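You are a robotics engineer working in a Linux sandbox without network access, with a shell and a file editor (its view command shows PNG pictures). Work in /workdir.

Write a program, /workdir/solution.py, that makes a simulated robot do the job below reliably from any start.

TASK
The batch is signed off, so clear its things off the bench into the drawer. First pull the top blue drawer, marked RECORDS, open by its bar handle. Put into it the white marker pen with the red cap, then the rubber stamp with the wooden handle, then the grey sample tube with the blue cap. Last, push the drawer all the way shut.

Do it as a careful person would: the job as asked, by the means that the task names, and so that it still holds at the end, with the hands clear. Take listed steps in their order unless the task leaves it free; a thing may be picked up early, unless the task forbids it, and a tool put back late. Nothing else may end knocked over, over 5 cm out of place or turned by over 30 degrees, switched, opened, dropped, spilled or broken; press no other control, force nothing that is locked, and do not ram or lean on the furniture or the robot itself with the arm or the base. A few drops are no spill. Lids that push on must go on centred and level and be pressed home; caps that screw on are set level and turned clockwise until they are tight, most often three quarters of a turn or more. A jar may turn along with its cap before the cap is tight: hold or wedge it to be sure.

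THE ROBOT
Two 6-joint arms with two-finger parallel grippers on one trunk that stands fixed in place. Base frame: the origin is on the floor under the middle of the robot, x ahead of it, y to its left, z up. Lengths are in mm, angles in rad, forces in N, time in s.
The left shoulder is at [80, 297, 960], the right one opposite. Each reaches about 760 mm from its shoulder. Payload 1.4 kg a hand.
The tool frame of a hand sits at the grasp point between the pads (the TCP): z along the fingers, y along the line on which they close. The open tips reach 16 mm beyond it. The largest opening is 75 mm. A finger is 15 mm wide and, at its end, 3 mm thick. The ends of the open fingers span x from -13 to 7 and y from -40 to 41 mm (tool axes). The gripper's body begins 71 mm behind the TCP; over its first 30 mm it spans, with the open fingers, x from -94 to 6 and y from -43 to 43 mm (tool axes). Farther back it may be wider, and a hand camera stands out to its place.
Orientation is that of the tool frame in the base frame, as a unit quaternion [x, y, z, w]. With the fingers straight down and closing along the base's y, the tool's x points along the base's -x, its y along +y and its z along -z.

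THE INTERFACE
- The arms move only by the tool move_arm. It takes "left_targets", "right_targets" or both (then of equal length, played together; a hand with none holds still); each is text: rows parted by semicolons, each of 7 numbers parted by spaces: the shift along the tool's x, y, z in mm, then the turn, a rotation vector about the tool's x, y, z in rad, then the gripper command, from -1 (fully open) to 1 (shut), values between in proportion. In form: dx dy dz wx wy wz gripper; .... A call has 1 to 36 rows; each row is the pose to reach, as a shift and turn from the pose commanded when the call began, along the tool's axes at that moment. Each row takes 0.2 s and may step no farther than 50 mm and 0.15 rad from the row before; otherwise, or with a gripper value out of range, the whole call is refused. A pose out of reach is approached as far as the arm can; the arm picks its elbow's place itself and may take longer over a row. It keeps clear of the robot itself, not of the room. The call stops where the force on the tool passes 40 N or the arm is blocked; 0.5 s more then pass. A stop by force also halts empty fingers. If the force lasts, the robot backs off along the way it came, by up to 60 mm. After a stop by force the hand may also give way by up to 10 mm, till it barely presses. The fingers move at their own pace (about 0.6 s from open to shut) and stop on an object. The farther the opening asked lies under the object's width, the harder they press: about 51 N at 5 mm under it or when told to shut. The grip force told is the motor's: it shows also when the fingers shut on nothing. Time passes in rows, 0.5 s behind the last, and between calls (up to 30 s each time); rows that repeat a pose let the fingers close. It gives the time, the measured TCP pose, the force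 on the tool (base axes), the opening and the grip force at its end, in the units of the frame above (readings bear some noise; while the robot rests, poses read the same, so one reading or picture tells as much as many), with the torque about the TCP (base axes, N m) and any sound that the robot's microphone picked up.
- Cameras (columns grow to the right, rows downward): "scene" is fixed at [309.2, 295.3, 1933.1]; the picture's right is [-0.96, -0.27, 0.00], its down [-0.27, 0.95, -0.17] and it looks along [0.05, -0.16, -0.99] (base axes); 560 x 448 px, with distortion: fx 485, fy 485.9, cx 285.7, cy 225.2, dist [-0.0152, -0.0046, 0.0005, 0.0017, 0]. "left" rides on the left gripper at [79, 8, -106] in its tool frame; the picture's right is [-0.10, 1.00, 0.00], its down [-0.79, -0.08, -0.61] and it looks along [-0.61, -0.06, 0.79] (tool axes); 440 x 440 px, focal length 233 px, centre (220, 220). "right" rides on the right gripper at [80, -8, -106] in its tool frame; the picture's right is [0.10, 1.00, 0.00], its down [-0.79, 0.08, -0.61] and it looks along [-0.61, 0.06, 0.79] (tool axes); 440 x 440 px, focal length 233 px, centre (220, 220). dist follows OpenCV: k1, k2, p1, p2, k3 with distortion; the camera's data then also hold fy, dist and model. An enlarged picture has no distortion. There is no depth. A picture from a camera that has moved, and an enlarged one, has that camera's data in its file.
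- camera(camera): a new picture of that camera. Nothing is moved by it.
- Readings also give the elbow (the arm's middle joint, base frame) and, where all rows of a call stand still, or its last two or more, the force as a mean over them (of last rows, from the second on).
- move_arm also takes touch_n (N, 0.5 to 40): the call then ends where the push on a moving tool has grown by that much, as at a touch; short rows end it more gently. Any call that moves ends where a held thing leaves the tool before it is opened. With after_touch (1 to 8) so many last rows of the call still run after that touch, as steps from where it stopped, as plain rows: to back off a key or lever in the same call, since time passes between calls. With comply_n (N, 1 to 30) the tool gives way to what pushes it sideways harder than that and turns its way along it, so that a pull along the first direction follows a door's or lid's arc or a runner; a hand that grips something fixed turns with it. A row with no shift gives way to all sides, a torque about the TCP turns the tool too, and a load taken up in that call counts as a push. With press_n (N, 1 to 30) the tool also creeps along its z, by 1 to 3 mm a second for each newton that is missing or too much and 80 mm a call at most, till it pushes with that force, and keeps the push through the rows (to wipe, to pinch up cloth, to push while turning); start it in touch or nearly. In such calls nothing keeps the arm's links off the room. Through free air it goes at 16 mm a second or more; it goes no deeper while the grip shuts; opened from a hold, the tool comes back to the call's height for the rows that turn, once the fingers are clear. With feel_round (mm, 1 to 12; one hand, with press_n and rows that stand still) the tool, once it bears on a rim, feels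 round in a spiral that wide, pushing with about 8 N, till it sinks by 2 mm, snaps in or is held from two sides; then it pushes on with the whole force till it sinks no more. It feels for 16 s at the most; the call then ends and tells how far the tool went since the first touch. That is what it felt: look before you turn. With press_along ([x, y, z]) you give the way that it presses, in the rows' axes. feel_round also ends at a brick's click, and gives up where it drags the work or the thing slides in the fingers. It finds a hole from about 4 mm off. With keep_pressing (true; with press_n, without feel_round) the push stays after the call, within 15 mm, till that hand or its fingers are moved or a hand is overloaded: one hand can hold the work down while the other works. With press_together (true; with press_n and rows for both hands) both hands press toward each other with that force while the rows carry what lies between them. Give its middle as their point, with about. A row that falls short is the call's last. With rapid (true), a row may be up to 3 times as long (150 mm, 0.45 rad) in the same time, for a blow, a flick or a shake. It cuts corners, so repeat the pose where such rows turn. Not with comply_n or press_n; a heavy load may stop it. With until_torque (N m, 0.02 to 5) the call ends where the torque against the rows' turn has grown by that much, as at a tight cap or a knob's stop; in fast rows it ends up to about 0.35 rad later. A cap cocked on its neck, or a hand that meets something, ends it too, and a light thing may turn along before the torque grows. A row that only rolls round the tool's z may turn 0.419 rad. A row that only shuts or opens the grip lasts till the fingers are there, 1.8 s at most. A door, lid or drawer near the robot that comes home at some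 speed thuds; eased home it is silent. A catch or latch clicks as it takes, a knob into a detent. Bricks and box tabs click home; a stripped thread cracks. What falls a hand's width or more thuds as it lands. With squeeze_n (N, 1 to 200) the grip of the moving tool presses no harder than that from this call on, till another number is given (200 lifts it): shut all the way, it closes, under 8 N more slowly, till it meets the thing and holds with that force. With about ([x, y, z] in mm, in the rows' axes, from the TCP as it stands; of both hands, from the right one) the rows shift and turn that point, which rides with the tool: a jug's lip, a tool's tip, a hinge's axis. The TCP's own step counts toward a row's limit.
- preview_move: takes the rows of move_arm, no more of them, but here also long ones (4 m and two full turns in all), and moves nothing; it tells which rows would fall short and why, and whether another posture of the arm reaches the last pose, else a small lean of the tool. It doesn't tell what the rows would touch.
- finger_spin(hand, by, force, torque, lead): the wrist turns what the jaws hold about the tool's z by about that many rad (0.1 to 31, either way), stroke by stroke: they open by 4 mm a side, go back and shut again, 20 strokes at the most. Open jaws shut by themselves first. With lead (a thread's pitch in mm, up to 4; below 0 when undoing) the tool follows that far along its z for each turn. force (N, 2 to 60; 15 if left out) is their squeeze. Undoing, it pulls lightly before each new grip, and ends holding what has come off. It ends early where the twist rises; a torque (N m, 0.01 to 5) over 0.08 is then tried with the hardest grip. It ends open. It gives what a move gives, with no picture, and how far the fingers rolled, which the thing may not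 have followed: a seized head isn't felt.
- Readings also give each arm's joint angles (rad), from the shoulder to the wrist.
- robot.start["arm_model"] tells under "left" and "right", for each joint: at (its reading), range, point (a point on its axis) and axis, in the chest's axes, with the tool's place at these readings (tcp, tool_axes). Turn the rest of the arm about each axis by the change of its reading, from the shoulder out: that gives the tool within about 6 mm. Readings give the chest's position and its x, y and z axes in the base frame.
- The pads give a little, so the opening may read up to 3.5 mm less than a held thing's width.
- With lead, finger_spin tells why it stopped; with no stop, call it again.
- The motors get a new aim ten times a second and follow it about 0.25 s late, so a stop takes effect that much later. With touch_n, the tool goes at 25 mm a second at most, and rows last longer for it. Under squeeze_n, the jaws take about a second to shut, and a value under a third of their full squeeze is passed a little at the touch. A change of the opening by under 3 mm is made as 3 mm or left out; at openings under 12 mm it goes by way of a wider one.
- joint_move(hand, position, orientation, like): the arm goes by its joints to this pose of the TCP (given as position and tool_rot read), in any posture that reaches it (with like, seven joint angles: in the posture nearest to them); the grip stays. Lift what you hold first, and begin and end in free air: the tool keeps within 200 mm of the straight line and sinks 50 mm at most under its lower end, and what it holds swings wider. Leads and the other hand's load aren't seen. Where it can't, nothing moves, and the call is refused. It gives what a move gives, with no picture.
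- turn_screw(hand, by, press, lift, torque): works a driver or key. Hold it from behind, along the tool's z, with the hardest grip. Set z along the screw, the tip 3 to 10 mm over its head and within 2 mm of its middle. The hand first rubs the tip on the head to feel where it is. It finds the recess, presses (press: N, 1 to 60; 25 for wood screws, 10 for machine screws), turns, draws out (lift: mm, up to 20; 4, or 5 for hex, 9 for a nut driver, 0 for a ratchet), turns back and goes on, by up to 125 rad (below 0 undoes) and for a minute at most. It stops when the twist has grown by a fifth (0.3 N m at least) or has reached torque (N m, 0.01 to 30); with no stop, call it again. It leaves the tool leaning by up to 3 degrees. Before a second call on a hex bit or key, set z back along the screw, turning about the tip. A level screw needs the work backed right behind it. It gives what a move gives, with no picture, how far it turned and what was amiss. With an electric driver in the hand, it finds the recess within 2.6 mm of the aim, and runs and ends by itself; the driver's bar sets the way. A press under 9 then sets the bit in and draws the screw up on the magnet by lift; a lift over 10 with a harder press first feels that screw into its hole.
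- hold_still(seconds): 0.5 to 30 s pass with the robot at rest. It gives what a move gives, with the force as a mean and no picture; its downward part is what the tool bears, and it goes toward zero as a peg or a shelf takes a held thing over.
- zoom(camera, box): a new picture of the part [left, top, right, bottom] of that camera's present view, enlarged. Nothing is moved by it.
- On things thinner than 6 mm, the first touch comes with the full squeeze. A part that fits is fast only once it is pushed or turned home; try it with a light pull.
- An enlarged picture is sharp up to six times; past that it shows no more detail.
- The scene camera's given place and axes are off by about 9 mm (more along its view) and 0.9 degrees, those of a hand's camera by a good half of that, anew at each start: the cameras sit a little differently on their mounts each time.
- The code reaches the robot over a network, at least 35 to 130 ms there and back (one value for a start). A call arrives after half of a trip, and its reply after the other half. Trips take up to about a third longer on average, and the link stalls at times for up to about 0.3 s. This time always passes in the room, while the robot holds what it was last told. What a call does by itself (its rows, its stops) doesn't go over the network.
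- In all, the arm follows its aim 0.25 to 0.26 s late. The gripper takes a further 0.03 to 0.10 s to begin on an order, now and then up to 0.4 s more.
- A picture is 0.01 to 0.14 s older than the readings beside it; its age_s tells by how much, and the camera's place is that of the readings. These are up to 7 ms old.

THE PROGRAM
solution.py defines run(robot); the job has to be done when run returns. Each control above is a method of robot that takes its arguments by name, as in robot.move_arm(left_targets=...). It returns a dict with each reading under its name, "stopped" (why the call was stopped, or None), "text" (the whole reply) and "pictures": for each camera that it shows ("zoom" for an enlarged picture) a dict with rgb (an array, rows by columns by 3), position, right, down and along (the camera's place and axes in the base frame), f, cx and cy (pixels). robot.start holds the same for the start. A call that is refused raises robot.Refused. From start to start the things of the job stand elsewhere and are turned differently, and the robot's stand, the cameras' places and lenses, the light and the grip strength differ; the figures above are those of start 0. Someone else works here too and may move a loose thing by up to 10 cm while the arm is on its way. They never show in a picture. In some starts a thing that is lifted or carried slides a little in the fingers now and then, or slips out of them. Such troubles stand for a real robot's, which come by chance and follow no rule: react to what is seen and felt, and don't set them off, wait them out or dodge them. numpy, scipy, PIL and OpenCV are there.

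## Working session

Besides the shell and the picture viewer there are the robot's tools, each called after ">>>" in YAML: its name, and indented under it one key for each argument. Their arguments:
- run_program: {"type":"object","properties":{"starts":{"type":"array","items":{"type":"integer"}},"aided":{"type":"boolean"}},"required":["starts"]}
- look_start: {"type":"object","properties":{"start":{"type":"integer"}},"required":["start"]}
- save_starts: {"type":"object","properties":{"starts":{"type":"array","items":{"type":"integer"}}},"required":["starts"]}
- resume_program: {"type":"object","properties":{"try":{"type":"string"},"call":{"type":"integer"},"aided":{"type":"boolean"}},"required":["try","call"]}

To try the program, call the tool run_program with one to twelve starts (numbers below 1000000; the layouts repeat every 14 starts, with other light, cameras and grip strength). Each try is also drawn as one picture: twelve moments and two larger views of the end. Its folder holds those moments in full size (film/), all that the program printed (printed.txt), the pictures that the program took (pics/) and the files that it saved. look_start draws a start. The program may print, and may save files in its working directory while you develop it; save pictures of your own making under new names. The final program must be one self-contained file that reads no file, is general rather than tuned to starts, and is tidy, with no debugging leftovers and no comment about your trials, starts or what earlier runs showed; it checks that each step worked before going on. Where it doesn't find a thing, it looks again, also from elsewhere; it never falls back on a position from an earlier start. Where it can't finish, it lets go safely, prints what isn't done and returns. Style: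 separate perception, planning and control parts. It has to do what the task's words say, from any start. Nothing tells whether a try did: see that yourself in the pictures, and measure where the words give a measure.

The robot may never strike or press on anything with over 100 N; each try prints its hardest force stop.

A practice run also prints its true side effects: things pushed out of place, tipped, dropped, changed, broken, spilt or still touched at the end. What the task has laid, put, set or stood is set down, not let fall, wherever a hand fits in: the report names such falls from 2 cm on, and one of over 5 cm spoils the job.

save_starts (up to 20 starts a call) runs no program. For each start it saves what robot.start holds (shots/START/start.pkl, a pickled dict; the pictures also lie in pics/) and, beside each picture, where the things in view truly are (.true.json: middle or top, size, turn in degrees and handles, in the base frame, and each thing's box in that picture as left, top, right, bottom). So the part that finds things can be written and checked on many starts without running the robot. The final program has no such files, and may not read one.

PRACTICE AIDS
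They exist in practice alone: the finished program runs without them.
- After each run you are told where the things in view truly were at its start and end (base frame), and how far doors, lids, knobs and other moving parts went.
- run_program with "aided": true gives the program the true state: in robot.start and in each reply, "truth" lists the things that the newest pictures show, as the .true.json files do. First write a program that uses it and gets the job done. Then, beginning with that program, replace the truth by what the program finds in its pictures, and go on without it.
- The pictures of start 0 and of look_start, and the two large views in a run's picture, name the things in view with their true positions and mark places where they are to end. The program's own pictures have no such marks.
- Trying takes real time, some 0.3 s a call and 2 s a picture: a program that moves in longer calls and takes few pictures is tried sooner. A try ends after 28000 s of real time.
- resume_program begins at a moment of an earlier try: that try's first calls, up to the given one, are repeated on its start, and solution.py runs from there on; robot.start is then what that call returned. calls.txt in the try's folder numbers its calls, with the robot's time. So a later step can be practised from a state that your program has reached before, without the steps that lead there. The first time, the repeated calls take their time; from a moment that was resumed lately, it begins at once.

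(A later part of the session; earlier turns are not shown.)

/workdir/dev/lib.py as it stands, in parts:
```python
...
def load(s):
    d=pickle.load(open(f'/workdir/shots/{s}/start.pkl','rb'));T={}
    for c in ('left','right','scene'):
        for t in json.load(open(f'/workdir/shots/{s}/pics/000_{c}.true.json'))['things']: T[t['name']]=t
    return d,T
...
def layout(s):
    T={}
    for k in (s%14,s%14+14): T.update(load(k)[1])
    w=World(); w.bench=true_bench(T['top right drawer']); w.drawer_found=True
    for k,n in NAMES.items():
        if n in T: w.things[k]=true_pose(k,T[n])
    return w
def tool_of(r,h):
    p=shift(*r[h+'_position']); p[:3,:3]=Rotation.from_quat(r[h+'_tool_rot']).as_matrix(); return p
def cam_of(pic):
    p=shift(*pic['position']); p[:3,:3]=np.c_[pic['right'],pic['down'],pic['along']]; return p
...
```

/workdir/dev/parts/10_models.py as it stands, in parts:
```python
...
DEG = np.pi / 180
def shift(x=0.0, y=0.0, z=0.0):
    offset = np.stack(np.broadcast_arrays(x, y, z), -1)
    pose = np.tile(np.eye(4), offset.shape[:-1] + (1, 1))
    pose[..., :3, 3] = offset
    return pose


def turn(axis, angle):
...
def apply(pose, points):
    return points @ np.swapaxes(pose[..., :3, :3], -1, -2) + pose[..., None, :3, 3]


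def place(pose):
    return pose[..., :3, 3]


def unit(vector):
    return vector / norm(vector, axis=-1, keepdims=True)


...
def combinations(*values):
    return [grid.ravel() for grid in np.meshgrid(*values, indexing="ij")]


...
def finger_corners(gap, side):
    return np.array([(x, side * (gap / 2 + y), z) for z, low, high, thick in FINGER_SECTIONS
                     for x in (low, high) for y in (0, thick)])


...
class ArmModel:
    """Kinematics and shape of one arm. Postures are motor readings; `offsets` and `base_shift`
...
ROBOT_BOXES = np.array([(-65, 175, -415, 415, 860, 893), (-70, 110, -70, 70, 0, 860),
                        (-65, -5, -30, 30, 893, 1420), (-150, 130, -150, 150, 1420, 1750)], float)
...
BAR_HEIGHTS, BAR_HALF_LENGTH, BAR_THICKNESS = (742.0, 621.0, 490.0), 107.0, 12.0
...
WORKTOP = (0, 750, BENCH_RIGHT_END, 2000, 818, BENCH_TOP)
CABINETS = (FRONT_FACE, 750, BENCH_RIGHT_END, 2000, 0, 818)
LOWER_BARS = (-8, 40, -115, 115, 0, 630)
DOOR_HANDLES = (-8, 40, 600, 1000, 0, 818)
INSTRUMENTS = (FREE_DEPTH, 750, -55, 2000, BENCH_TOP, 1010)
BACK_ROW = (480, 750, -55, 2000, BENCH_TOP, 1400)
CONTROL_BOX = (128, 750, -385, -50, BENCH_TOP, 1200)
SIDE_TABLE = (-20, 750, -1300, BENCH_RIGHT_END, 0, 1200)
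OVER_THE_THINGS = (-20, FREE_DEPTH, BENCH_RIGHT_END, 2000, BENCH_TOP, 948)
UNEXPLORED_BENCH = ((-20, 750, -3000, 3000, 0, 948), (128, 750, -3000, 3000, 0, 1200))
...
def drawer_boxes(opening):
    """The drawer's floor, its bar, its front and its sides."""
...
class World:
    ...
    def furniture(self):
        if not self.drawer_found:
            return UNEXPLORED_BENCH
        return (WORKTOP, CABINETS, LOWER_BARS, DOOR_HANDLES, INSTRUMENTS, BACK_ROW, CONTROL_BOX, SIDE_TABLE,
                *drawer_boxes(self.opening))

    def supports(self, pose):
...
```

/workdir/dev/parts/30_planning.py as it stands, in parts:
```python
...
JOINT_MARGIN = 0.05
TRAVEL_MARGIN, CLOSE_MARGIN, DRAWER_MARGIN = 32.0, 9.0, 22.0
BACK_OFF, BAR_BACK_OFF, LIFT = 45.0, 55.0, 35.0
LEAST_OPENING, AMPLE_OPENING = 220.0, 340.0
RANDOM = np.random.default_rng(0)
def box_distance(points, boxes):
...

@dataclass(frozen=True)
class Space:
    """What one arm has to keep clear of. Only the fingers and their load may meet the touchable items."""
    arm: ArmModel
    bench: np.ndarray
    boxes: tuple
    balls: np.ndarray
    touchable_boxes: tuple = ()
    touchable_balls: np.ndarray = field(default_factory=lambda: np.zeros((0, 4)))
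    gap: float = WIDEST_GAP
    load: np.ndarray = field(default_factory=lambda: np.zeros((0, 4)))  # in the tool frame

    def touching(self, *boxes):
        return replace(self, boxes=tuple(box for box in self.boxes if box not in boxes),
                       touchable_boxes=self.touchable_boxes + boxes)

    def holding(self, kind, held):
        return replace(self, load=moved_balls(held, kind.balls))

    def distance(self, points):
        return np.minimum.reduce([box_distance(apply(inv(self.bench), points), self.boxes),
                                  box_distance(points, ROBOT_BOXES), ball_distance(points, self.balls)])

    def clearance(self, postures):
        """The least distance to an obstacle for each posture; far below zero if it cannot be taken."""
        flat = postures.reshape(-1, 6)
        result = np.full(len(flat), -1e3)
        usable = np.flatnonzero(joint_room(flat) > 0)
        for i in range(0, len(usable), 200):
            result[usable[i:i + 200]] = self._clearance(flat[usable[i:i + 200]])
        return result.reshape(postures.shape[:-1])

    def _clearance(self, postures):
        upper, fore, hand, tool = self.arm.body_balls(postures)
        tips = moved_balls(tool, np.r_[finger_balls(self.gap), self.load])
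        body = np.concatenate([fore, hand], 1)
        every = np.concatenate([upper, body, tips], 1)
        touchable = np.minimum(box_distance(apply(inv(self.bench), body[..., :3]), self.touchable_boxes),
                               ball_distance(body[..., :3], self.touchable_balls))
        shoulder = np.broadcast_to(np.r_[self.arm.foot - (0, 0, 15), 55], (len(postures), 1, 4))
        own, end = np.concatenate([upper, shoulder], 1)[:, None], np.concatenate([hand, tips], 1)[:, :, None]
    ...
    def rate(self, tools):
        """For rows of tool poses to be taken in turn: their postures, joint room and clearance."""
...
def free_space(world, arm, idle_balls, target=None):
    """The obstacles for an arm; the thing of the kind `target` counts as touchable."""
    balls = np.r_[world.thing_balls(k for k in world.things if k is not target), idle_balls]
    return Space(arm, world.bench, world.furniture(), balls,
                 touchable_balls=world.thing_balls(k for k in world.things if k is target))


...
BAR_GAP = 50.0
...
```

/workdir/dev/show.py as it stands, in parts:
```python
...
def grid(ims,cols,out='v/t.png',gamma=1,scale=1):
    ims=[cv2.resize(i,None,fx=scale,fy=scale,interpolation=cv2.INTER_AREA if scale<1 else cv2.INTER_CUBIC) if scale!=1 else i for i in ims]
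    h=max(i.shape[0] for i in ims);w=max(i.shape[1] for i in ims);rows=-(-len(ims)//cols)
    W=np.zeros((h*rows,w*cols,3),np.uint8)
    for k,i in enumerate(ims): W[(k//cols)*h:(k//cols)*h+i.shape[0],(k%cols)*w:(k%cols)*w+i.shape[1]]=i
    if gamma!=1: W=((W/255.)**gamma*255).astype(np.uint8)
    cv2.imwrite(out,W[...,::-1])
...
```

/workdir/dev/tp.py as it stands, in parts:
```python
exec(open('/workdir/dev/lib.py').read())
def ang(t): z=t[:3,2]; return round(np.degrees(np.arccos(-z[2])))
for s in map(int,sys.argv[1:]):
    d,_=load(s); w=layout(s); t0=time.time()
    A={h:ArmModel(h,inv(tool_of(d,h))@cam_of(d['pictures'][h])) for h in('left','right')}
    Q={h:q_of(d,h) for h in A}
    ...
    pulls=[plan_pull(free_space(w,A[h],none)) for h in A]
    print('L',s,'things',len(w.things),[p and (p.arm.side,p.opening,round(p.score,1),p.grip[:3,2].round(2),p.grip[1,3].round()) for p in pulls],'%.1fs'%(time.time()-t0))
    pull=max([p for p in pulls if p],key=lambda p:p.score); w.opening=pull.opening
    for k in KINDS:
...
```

```bash
cd /workdir; cat > dev/tp2.py <<'EOF'
exec(open('/workdir/dev/lib.py').read())
none=np.zeros((0,4))
for s in map(int,sys.argv[1:]):
  d,_=load(s); w=layout(s)
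  for h in ('left','right'):
    arm=ArmModel(h,inv(tool_of(d,h))@cam_of(d['pictures'][h]))
    space=replace(free_space(w,arm,none),gap=50).touching(CABINETS,*drawer_boxes(0))
    pitch, yaw, roll, along = combinations(np.arange(5, 62, 7) * DEG, np.arange(-56, 57, 8) * DEG,(-np.pi / 2, np.pi / 2), (-60, -30, 0, 30, 60))
    grips = (shift(0, along, BAR_HEIGHTS[0]) @ turn(Y, pitch) @ turn(Z, yaw) @ turn(Y, np.pi / 2)@ turn(Z, roll) @ shift(x=5))
    for o in (0,100,160,200,240,280,320):
        on=w.bench@shift(-o)@grips; q,room,clear=space.rate(np.stack([on,on@shift(z=-45)],1))
        ok=(clear>9)&(room>.08)
        print(s,h,o,(room>.08).sum(),ok.sum(),sorted(set((int(round(a/DEG)),int(round(b/DEG)),int(np.sign(c))) for a,b,c in zip(pitch[ok],yaw[ok],roll[ok])))[:14] if ok.sum()<60 else (np.unique(pitch[ok]/DEG).round(),np.unique(yaw[ok]/DEG).round()))
EOF
python3 dev/tp2.py 9 7; python3 dev/tp.py 10 11 12 13
```

```text
9 left 0 697 315 (array([ 5., 12., 19., 26., 33., 40.]), array([-48., -40., -32., -24., -16.,  -8.,   0.,   8.,  16.,  24.,  32.]))
9 left 100 527 512 (array([ 5., 12., 19., 26., 33., 40., 47., 54., 61.]), array([-56., -48., -40., -32., -24., -16.,  -8.,   0.,   8.,  16.,  24.,  32.]))
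9 left 160 424 293 (array([12., 19., 26., 33., 40., 47., 54., 61.]), array([-56., -48., -40., -32., -24., -16.,  -8.,   0.,   8.,  16.,  24.,  32.,  40.]))
9 left 200 376 182 (array([26., 33., 40., 47., 54., 61.]), array([-56., -48., -40., -32., -24., -16.,  -8.,   0.,   8.,  16.,  24.,  32.,  40.]))
9 left 240 345 58 [(54, -56, -1), (54, 24, 1), (54, 32, 1), (54, 40, 1), (61, -48, 1), (61, -40, 1), (61, -32, 1), (61, -24, 1), (61, -16, 1), (61, -8, 1), (61, 0, 1), (61, 8, 1), (61, 16, 1), (61, 24, 1)]
9 left 280 329 1 [(61, 40, 1)]
9 left 320 317 0 []
9 right 0 711 320 (array([ 5., 12., 19., 26., 33., 40.]), array([-32., -24., -16.,  -8.,   0.,   8.,  16.,  24.,  32.,  40.,  48.]))
9 right 100 540 526 (array([ 5., 12., 19., 26., 33., 40., 47., 54., 61.]), array([-40., -32., -24., -16.,  -8.,   0.,   8.,  16.,  24.,  32.,  40.,  48.,  56.]))
9 right 160 430 305 (array([12., 19., 26., 33., 40., 47., 54., 61.]), array([-40., -32., -24., -16.,  -8.,   0.,   8.,  16.,  24.,  32.,  40.,  48.,  56.]))
9 right 200 382 191 (array([26., 33., 40., 47., 54., 61.]), array([-40., -32., -24., -16.,  -8.,   0.,   8.,  16.,  24.,  32.,  40.,  48.,  56.]))
9 right 240 349 63 (array([54., 61.]), array([-40., -32., -24., -16.,  -8.,   0.,   8.,  16.,  24.,  32.,  40.,  48.,  56.]))
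9 right 280 331 1 [(61, -40, -1)]
9 right 320 316 0 []
7 left 0 324 143 (array([ 5., 12., 19., 26., 33., 40.]), array([-40., -32., -24., -16.,  -8.,   0.,   8.,  16.,  24.]))
7 left 100 305 230 (array([ 5., 12., 19., 26., 33., 40., 47., 54., 61.]), array([-56., -48., -40., -32., -24., -16.,  -8.,   0.,   8.,  16.,  24.]))
7 left 160 299 117 (array([12., 19., 26., 33., 40., 47., 54., 61.]), array([-48., -40., -32., -24., -16.,  -8.,   0.,   8.,  16.,  24.]))
7 left 200 297 47 [(19, -16, 1), (26, -16, 1), (26, -8, 1), (33, -16, 1), (33, -8, 1), (40, -24, 1), (40, -16, 1), (40, -8, 1), (40, 0, 1), (47, -32, 1), (47, -24, 1), (47, -16, 1), (47, -8, 1), (47, 0, 1)]
7 left 240 290 8 [(54, -24, 1), (54, 0, 1), (61, -32, 1), (61, -24, 1), (61, -16, 1), (61, -8, 1), (61, 0, 1), (61, 8, 1)]
7 left 280 272 0 []
7 left 320 245 0 []
7 right 0 952 460 (array([ 5., 12., 19., 26., 33., 40.]), array([-48., -40., -32., -24., -16.,  -8.,   0.,   8.,  16.,  24.,  32.,  40.,  48.]))
7 right 100 1035 764 (array([ 5., 12., 19., 26., 33., 40., 47., 54., 61.]), array([-56., -48., -40., -32., -24., -16.,  -8.,   0.,   8.,  16.,  24.,  32.,  40.,  48.,  56.]))
7 right 160 908 511 (array([ 5., 12., 19., 26., 33., 40., 47., 54., 61.]), array([-56., -48., -40., -32., -24., -16.,  -8.,   0.,   8.,  16.,  24.,  32.,  40.,  48.,  56.]))
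7 right 200 809 360 (array([ 5., 12., 19., 26., 33., 40., 47., 54., 61.]), array([-40., -32., -24., -16.,  -8.,   0.,   8.,  16.,  24.,  32.,  40.,  48.,  56.]))
7 right 240 740 229 (array([12., 19., 26., 33., 40., 47., 54., 61.]), array([-32., -24., -16.,  -8.,   0.,   8.,  16.,  24.,  32.,  40.,  48.,  56.]))
7 right 280 648 127 (array([12., 19., 26., 33., 40., 47., 54., 61.]), array([ 0.,  8., 16., 24., 32., 40., 48., 56.]))
7 right 320 560 61 (array([12., 19., 26., 33., 40., 47., 54., 61.]), array([16., 24., 32., 40., 48., 56.]))
L 10 things 3 [('left', np.float64(340.0), np.float64(21.8), array([ 0.94, -0.14, -0.32]), np.float64(5.0)), None] 0.3s
    marker pen 3 tilt 24 gap 43 gs -1.3 land [-187.   -2.  686.] ls 8.0 route 6 views 3 0.3 0.1 0.0s
    rubber stamp 234 tilt 42 gap 75.0 gs 7.8 land [-112.  -68.  702.] ls 8.4 route 3 views 3 0.3 0.2 0.0s
    sample tube 188 tilt 28 gap 75.0 gs 8.3 land [-137.  163.  726.] ls 7.8 route 2 views 3 0.3 0.2 0.0s
L 11 things 3 [('left', np.float64(340.0), np.float64(21.8), array([ 0.94, -0.14, -0.32]), np.float64(5.0)), None] 0.2s
    marker pen 28 tilt 37 gap 75.0 gs 0.3 land [-137. -101.  686.] ls 6.8 route 4 views 3 0.4 0.6 0.0s
    rubber stamp 2 tilt 56 gap 75.0 gs 2.7 land [-62. -68. 702.] ls 4.8 route 4 views 3 0.2 0.1 0.0s
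    sample tube 104 tilt 42 gap 75.0 gs 7.8 land [-162.   31.  726.] ls 9.2 route 2 views 3 0.2 0.1 0.0s
L 12 things 3 [('left', np.float64(340.0), np.float64(21.4), array([ 0.91, -0.28, -0.31]), np.float64(5.0)), None] 0.2s
    marker pen 800 tilt 20 gap 75.0 gs 7.9 land [-137.   31.  686.] ls 8.6 route 4 views 3 0.5 0.1 0.0s
    rubber stamp 306 tilt 14 gap 75.0 gs 6.9 land [-162.  163.  702.] ls 9.1 route 3 views 3 0.4 0.2 0.0s
    sample tube 246 tilt 49 gap 75.0 gs 7.4 land [-162. -134.  726.] ls 8.4 route 3 views 3 0.4 0.1 0.0s
L 13 things 3 [('left', np.float64(220.0), np.float64(13.7), array([ 0.89, -0.14, -0.43]), np.float64(-55.0)), ('right', np.float64(260.0), np.float64(14.2), array([ 0.64,  0.64, -0.42]), np.float64(-34.0))] 0.3s
    marker pen 786 tilt 7 gap 75.0 gs 8.2 land [-82. -35. 686.] ls 5.2 route 4 views 3 0.8 0.5 0.0s
    rubber stamp 590 tilt 7 gap 75.0 gs 8.6 land [-132.   97.  702.] ls 7.4 route 3 views 3 0.6 0.1 0.0s
    sample tube 482 tilt 14 gap 75.0 gs 8.6 land [-107. -167.  726.] ls 7.6 route 3 views 3 0.5 0.1 0.0s
```

```bash
cd /workdir; python3 - <<'EOF'
p='/workdir/dev/parts/30_planning.py'
s=open(p).read()
a=s.index("@dataclass(frozen=True)\nclass Pull:"); b=s.index("@dataclass(frozen=True)\nclass Grasp:")
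s=s[:a]+'''@dataclass(frozen=True)
class Pull:
    arm: ArmModel
    openings: np.ndarray
    tools: np.ndarray  # the tool on the bar at each of the openings, in the bench frame
    score: float


def rate_bar_grips(space, grips, opening):
    """The merit of each grip on the bar at an opening, and whether the hand can come and go there."""
    floor, bar, front, *sides = drawer_boxes(opening)
    space = replace(space, gap=BAR_GAP, boxes=(*FURNITURE, floor, *sides)).touching(CABINETS, bar, front)
    tools = space.bench @ shift(-opening) @ grips
    _, room, clear = space.rate(tools[:, None])
    usable = (room > 1.6 * JOINT_MARGIN) & (clear > CLOSE_MARGIN)
    free = usable.copy()
    free[usable] = space.rate(tools[usable, None] @ shift(z=-BAR_BACK_OFF))[2] > CLOSE_MARGIN
    return np.where(usable, 12 * np.minimum(room, 0.3) + np.minimum(clear, 30) / 6, -np.inf), free


def plan_pull(space):
    """How an arm draws the drawer out far and with room to spare, turning little on the bar; or None."""
    pitch, yaw, roll, along = combinations(np.arange(12, 69, 7) * DEG, np.arange(-48, 49, 8) * DEG,
                                           (-np.pi / 2, np.pi / 2), (-50, 0, 50))
    grips = (shift(0, along, BAR_HEIGHTS[0]) @ turn(Y, pitch) @ turn(Z, yaw) @ turn(Y, np.pi / 2)
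             @ turn(Z, roll) @ shift(x=5))
    states = np.c_[pitch, yaw, roll, along]
    change = cdist(states, states)
    change = np.where(change < 12 * DEG, 4 * change, np.inf)
    openings = np.arange(0, AMPLE_OPENING + 1, 20)
    front = apply(space.bench @ shift(-openings), np.linspace((0, -290, 780), (0, 290, 780), 30))
    openings = openings[np.minimum.accumulate(box_distance(front, ROBOT_BOXES).min(1)) > 25]
    merit, free = rate_bar_grips(space, grips, 0)
    total = np.where(free, merit / 2 - 3 * abs(yaw) - 4 * abs(pitch - 20 * DEG) - abs(along) / 70, -np.inf)
    history, best = [], None
    for opening in openings[1:]:
        merit, free = rate_bar_grips(space, grips, opening)
        history.append(np.argmax(total - change, 1))
        total = np.max(total - change, 1) + (merit - 8) / 12
        final = np.where(free, total + merit / 2 + opening / 20, -np.inf)
        if opening >= LEAST_OPENING and final.max() > (best.score if best else -np.inf):
            path = [np.argmax(final)]
            for before in history[::-1]:
                path.insert(0, before[path[0]])
            best = Pull(space.arm, openings[:len(path)], shift(-openings[:len(path)]) @ grips[path], final.max())
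    return best


'''+s[b:]
s=s.replace("LEAST_OPENING, AMPLE_OPENING = 220.0, 340.0","LEAST_OPENING, AMPLE_OPENING, BAR_GAP = 200.0, 340.0, 46.0")
open(p,'w').write(s)
p='/workdir/dev/parts/10_models.py'
s=open(p).read()
s=s.replace("""        if not self.drawer_found:
            return UNEXPLORED_BENCH
        return (WORKTOP, CABINETS, LOWER_BARS, DOOR_HANDLES, INSTRUMENTS, BACK_ROW, CONTROL_BOX, SIDE_TABLE,
                *drawer_boxes(self.opening))
""","""        return FURNITURE + drawer_boxes(self.opening) if self.drawer_found else UNEXPLORED_BENCH
""")
s=s.replace("OVER_THE_THINGS =","FURNITURE = (WORKTOP, CABINETS, LOWER_BARS, DOOR_HANDLES, INSTRUMENTS, BACK_ROW, CONTROL_BOX, SIDE_TABLE)\nOVER_THE_THINGS =")
open(p,'w').write(s)
p='/workdir/dev/tp.py'
s=open(p).read()
s=s.replace("(p.arm.side,p.opening,round(p.score,1),p.grip[:3,2].round(2),p.grip[1,3].round())","'%s %d %.1f y%d %s %s'%(p.arm.side,p.openings[-1],p.score,p.tools[0,1,3],py(p.tools[0]),py(p.tools[-1]))").replace("pull.opening","pull.openings[-1]")
s=s.replace("def ang(t)","def py(t): z=t[:3,2]; return (round(np.degrees(np.arctan2(-z[2],z[0]))),round(np.degrees(np.arcsin(z[1]))),int(np.sign(t[1,0])))\ndef ang(t)")
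open(p,'w').write(s)
EOF
python3 dev/tp.py 0 3 5 6 7 8 9 10 12 13 | grep -A0 -E "^L|NO|None"; python3 dev/tp.py 9 13
```

```text
L 0 things 3 ['left 340 21.6 y54 (19, -8, 1) (61, -32, 1)', 'right 340 25.6 y5 (19, 0, 1) (26, 8, 1)'] 0.6s
--
L 3 things 3 ['left 340 22.3 y54 (19, -24, 1) (40, -40, 1)', 'right 340 25.0 y4 (19, -8, 1) (26, 0, 1)'] 0.6s
--
L 5 things 3 ['left 340 18.0 y53 (19, -40, 1) (47, -48, 1)', 'right 340 26.4 y5 (19, 0, 1) (19, 0, 1)'] 0.5s
--
L 6 things 3 ['left 340 23.5 y53 (19, -40, 1) (19, -40, 1)', None] 0.2s
--
L 7 things 3 ['left 260 18.0 y-45 (19, 0, 1) (68, 0, 1)', 'right 300 20.3 y-5 (19, 0, -1) (61, 32, -1)'] 0.7s
--
L 8 things 3 ['left 340 22.0 y-45 (19, 0, 1) (68, -8, 1)', 'right 340 23.9 y-45 (19, 8, 1) (26, 24, 1)'] 0.7s
--
L 9 things 3 ['left 260 18.8 y5 (19, 0, 1) (68, 0, 1)', 'right 260 18.8 y-5 (19, 0, -1) (68, 0, -1)'] 0.6s
--
    rubber stamp 0 NO DIRECT; bench: None 0.0s
--
L 10 things 3 ['left 340 26.4 y5 (19, 0, 1) (19, 0, 1)', None] 0.5s
--
L 12 things 3 ['left 340 25.5 y4 (19, -16, 1) (19, -16, 1)', None] 0.5s
--
L 13 things 3 ['left 240 19.9 y-45 (19, 0, 1) (26, 0, 1)', 'right 340 21.7 y-55 (19, 0, -1) (61, 32, -1)'] 0.6s
L 9 things 3 ['left 260 18.8 y5 (19, 0, 1) (68, 0, 1)', 'right 260 18.8 y-5 (19, 0, -1) (68, 0, -1)'] 0.5s
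    marker pen 249 tilt 36 gap 75.0 gs 6.1 land [-107. -101.  686.] ls 5.6 route 4 views 3 0.5 0.2 0.0s
    rubber stamp 0 NO DIRECT; bench: None 0.0s
    sample tube 104 tilt 42 gap 75.0 gs 7.8 land [-107.   31.  726.] ls 7.4 route 4 views 3 0.2 0.2 0.0s
L 13 things 3 ['left 240 19.9 y-45 (19, 0, 1) (26, 0, 1)', 'right 340 21.7 y-55 (19, 0, -1) (61, 32, -1)'] 0.7s
    marker pen 786 tilt 7 gap 75.0 gs 8.2 land [-112.  -35.  686.] ls 8.0 route 3 views 3 1.1 0.6 0.0s
    rubber stamp 590 tilt 7 gap 75.0 gs 8.6 land [-137.  130.  702.] ls 8.9 route 3 views 3 0.4 0.1 0.0s
    sample tube 482 tilt 14 gap 75.0 gs 8.6 land [-187.  -68.  726.] ls 8.4 route 2 views 3 0.5 0.1 0.0s
```

```bash
cd /workdir; cat > dev/ft.py <<'EOF'
exec(open('/workdir/dev/lib.py').read())
ims=[]
for s,h in [(0,'left'),(1,'left'),(2,'left'),(4,'left'),(0,'right'),(3,'right')]:
    d,_=load(s); p=d['pictures'][h]; M=inv(tool_of(d,h))@cam_of(p)
    print(s,h,place(M),p['f'],p['cx'],p['cy'])
    im=((p['rgb'][160:280,110:330]/255.)**.6*255).astype(np.uint8); K=4
    im=cv2.resize(im,None,fx=K,fy=K,interpolation=cv2.INTER_CUBIC)
    for side in(-1,1):
        c=apply(inv(M),finger_corners(75,side)); uv=(c[:,:2]/c[:,2:]*p['f']+[p['cx'],p['cy']]-[110,160])*K
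        for u in uv: cv2.circle(im,tuple(u.astype(int)),2,(0,255,0),-1)
    ims.append(im)
grid(ims,2)
EOF
python3 dev/ft.py
```

```text
0 left [  79.57    8.77 -106.53] 233.2 220.0 220.0
1 left [  81.14    8.21 -106.96] 233.2 220.0 220.0
2 left [  77.64    8.31 -106.93] 233.2 220.0 220.0
4 left [  82.34    7.41 -105.51] 233.2 220.0 220.0
0 right [  79.63   -7.74 -106.14] 233.2 220.0 220.0
3 right [  79.75   -7.76 -106.05] 233.2 220.0 220.0
```

View /workdir/v/t.png

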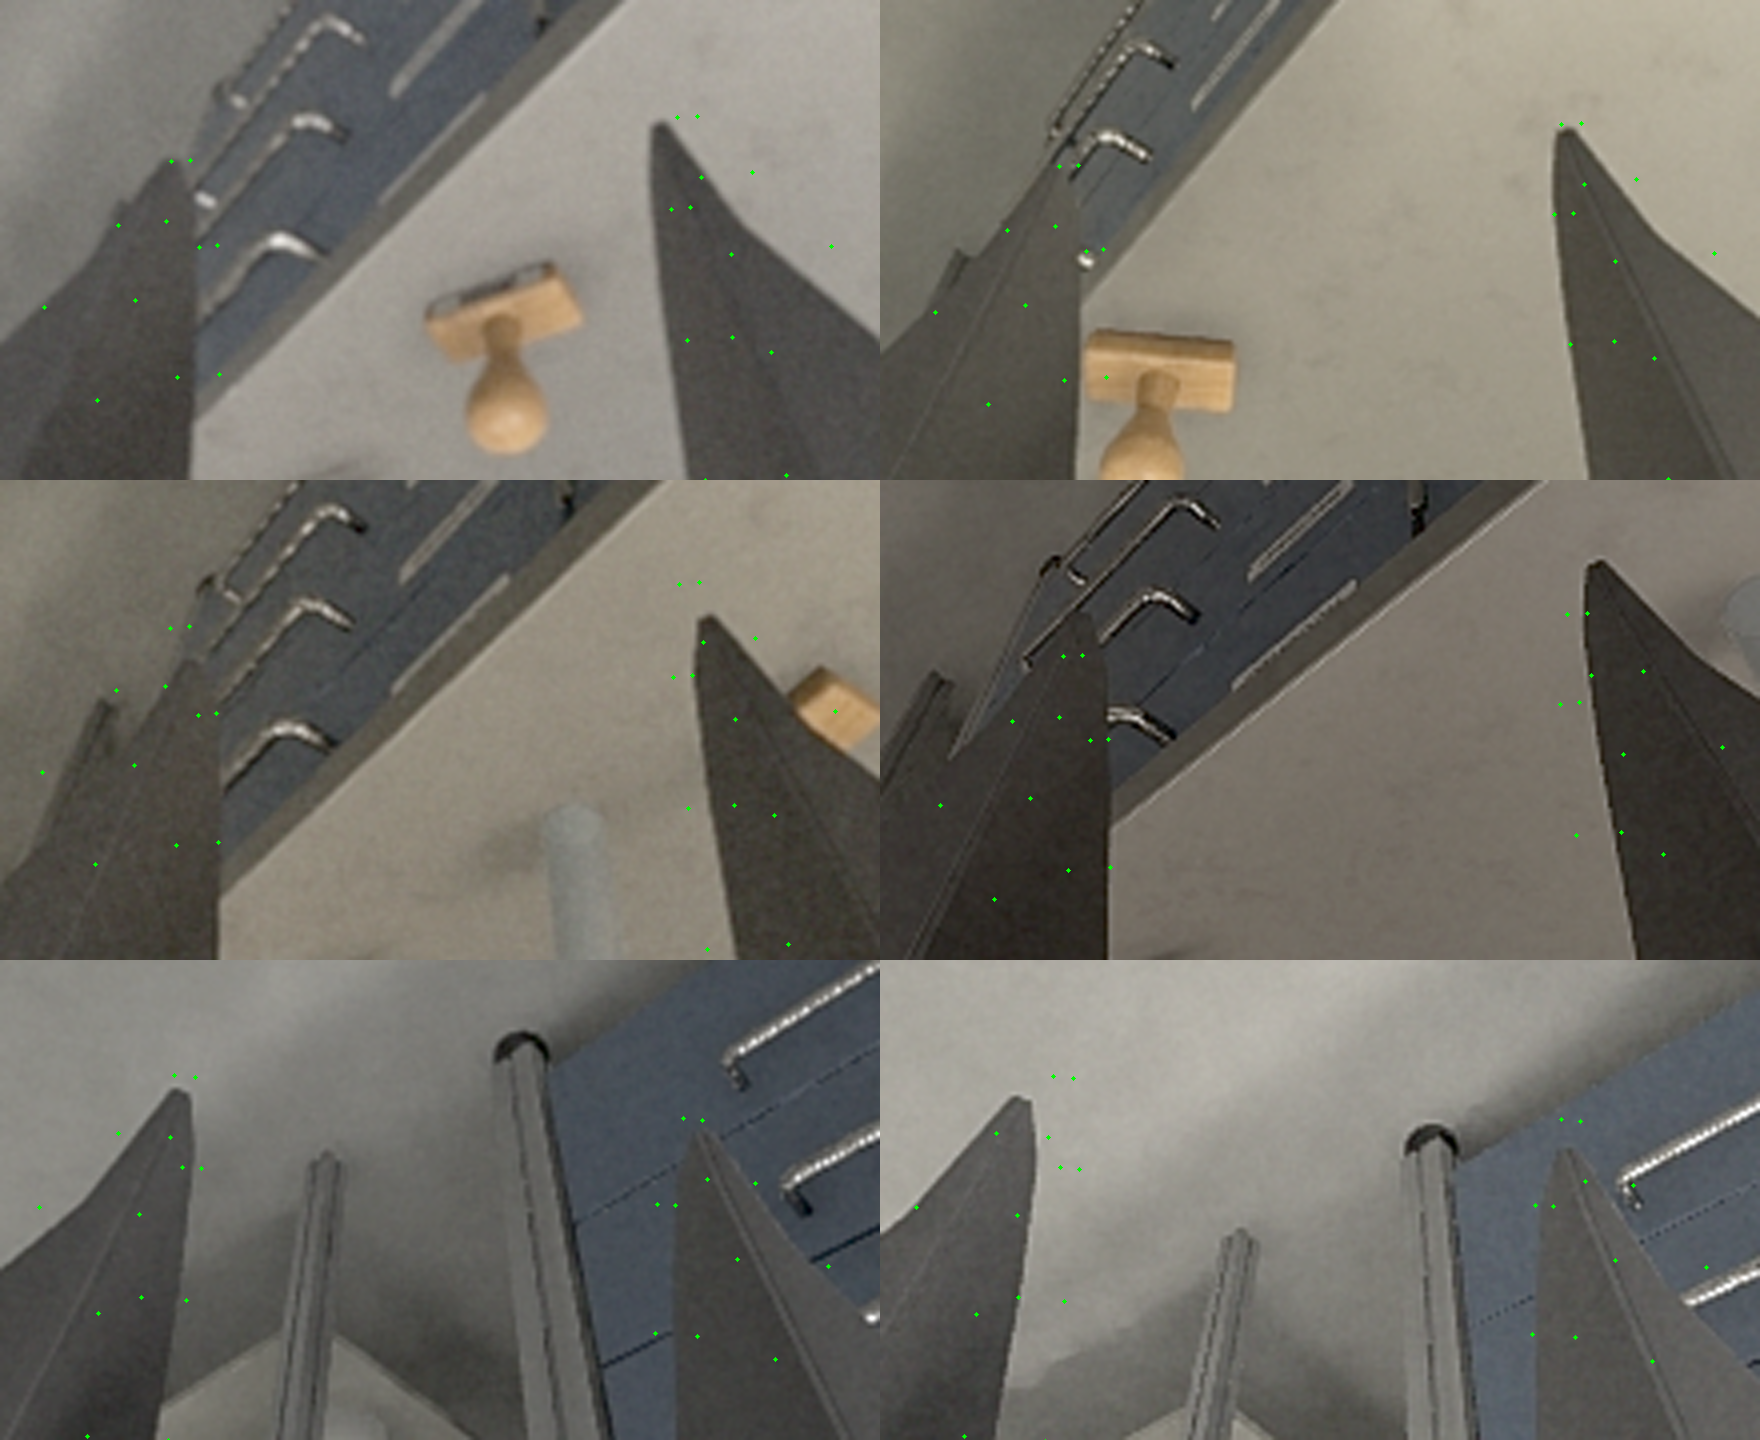

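```bash
cd /workdir; cat > dev/ft2.py <<'EOF'
exec(open('/workdir/dev/lib.py').read())
from scipy.ndimage import map_coordinates
D=[]
for s in range(0,34):
    d,_=load(s)
    for h in('left','right'):
        p=d['pictures'][h]; M=inv(tool_of(d,h))@cam_of(p)
        f=np.log(cv2.GaussianBlur(p['rgb'].astype(np.float32),(0,0),1.)+6)
        D.append((M,np.stack(np.gradient(f,axis=(1,0)),-1)))
def chain(c): return np.array([(c[0],37.5,-17),(c[1],37.5,0),(c[2],37.5,16),(5,37.5,16),(5,37.5+c[3],16),(5,37.5+c[4],0),(5,37.5+c[5],-12),(5,37.5+c[6],-24)])
def outline(c):
    P=[];T=[]
    for side in(-1,1):
        C=chain(c)*(1,side,1)
        for a,b,n in zip(C,C[1:],(5,6,5,3,6,5,5)):
            P.append(a+(np.arange(n)[:,None]+.5)/n*(b-a));T.append(P[-1]+.01*(b-a))
    return np.concatenate(P),np.concatenate(T)
def px(M,P): q=apply(inv(M),P); return q[...,:2]/q[...,2:]*233.2+219.5
def score(M,G,c,S):
    P,T=outline(c); t=unit(px(M,T)-px(M,P)); n=np.c_[t[:,1],-t[:,0]]
    uv=px(M,P[None]-S[:,None]).astype(np.float32)
    g=cv2.remap(G.reshape(440,440,6)[...,:3].copy(),uv[...,0],uv[...,1],1),cv2.remap(G.reshape(440,440,6)[...,3:].copy(),uv[...,0],uv[...,1],1)
    g=np.concatenate(g,-1).reshape(*uv.shape[:2],3,2)
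    return np.sqrt(norm((g*n[:,None]).sum(-1),axis=-1)).mean(1)
c=np.array([-36,-22,-8,2.5,4.5,6,12.])
S=np.array(combinations(*[np.arange(-12,12.1,1.5)]*3)).T; F=np.array(combinations(*[np.arange(-1.5,1.6,.5)]*3)).T
sh=[S[np.argmax(score(M,G,c,S))] for M,G in D]
for it in range(4):
    sh=[s+F[np.argmax(score(M,G,c,s+F))] for s,(M,G) in zip(sh,D)]
    tot=lambda c:np.mean([score(M,G,c,s[None])[0] for s,(M,G) in zip(sh,D)])
    for i in range(7):
        c=max((c+np.eye(7)[i]*k for k in(-2,-1,-.5,0,.5,1,2)),key=tot)
    print(c,tot(c),np.mean(sh,0),np.std(sh,0))
print(np.array(sh)[:20])
EOF
python3 dev/ft2.py
```

```text
[-34.  -22.   -9.    1.5   4.5   6.5  12. ] 0.5393369192455444 [-2.14 -0.54  2.82] [4.41 3.42 5.2 ]
[-33.  -22.   -9.5   1.5   4.5   7.   12. ] 0.5417723178874387 [-2.13 -0.51  2.89] [4.42 3.43 5.2 ]
[-32.5 -22.   -9.5   1.5   4.5   7.   12. ] 0.5436021644321813 [-2.   -0.51  2.94] [4.45 3.43 5.3 ]
[-32.5 -22.   -9.5   1.5   4.5   7.   12. ] 0.543700460720927 [-1.99 -0.5   2.9 ] [4.44 3.42 5.34]
[[ 0.5  3.5 -0.5]
 [-2.  -0.5  7. ]
 [-3.5  2.   6. ]
 [-5.  -4.5 -8.5]
 [ 1.5 -2.   6.5]
 [-5.   3.5  4. ]
 [ 1.5  3.5  1.5]
 [10.  10.  -9.5]
 [-9.  -3.   0. ]
 [-7.5 -8.   4.5]
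 [-2.5  0.   4.5]
 [-3.5 -2.   5.5]
 [-1.5 -2.5  4. ]
 [-6.  -4.   8. ]
 [ 6.5 -2.5 -1. ]
 [-0.5 -3.5 -2. ]
 [ 5.5 -3.  -3. ]
 [ 1.   0.5  3. ]
 [ 1.5  0.   7.5]
 [ 0.  -0.5  3.5]]
```

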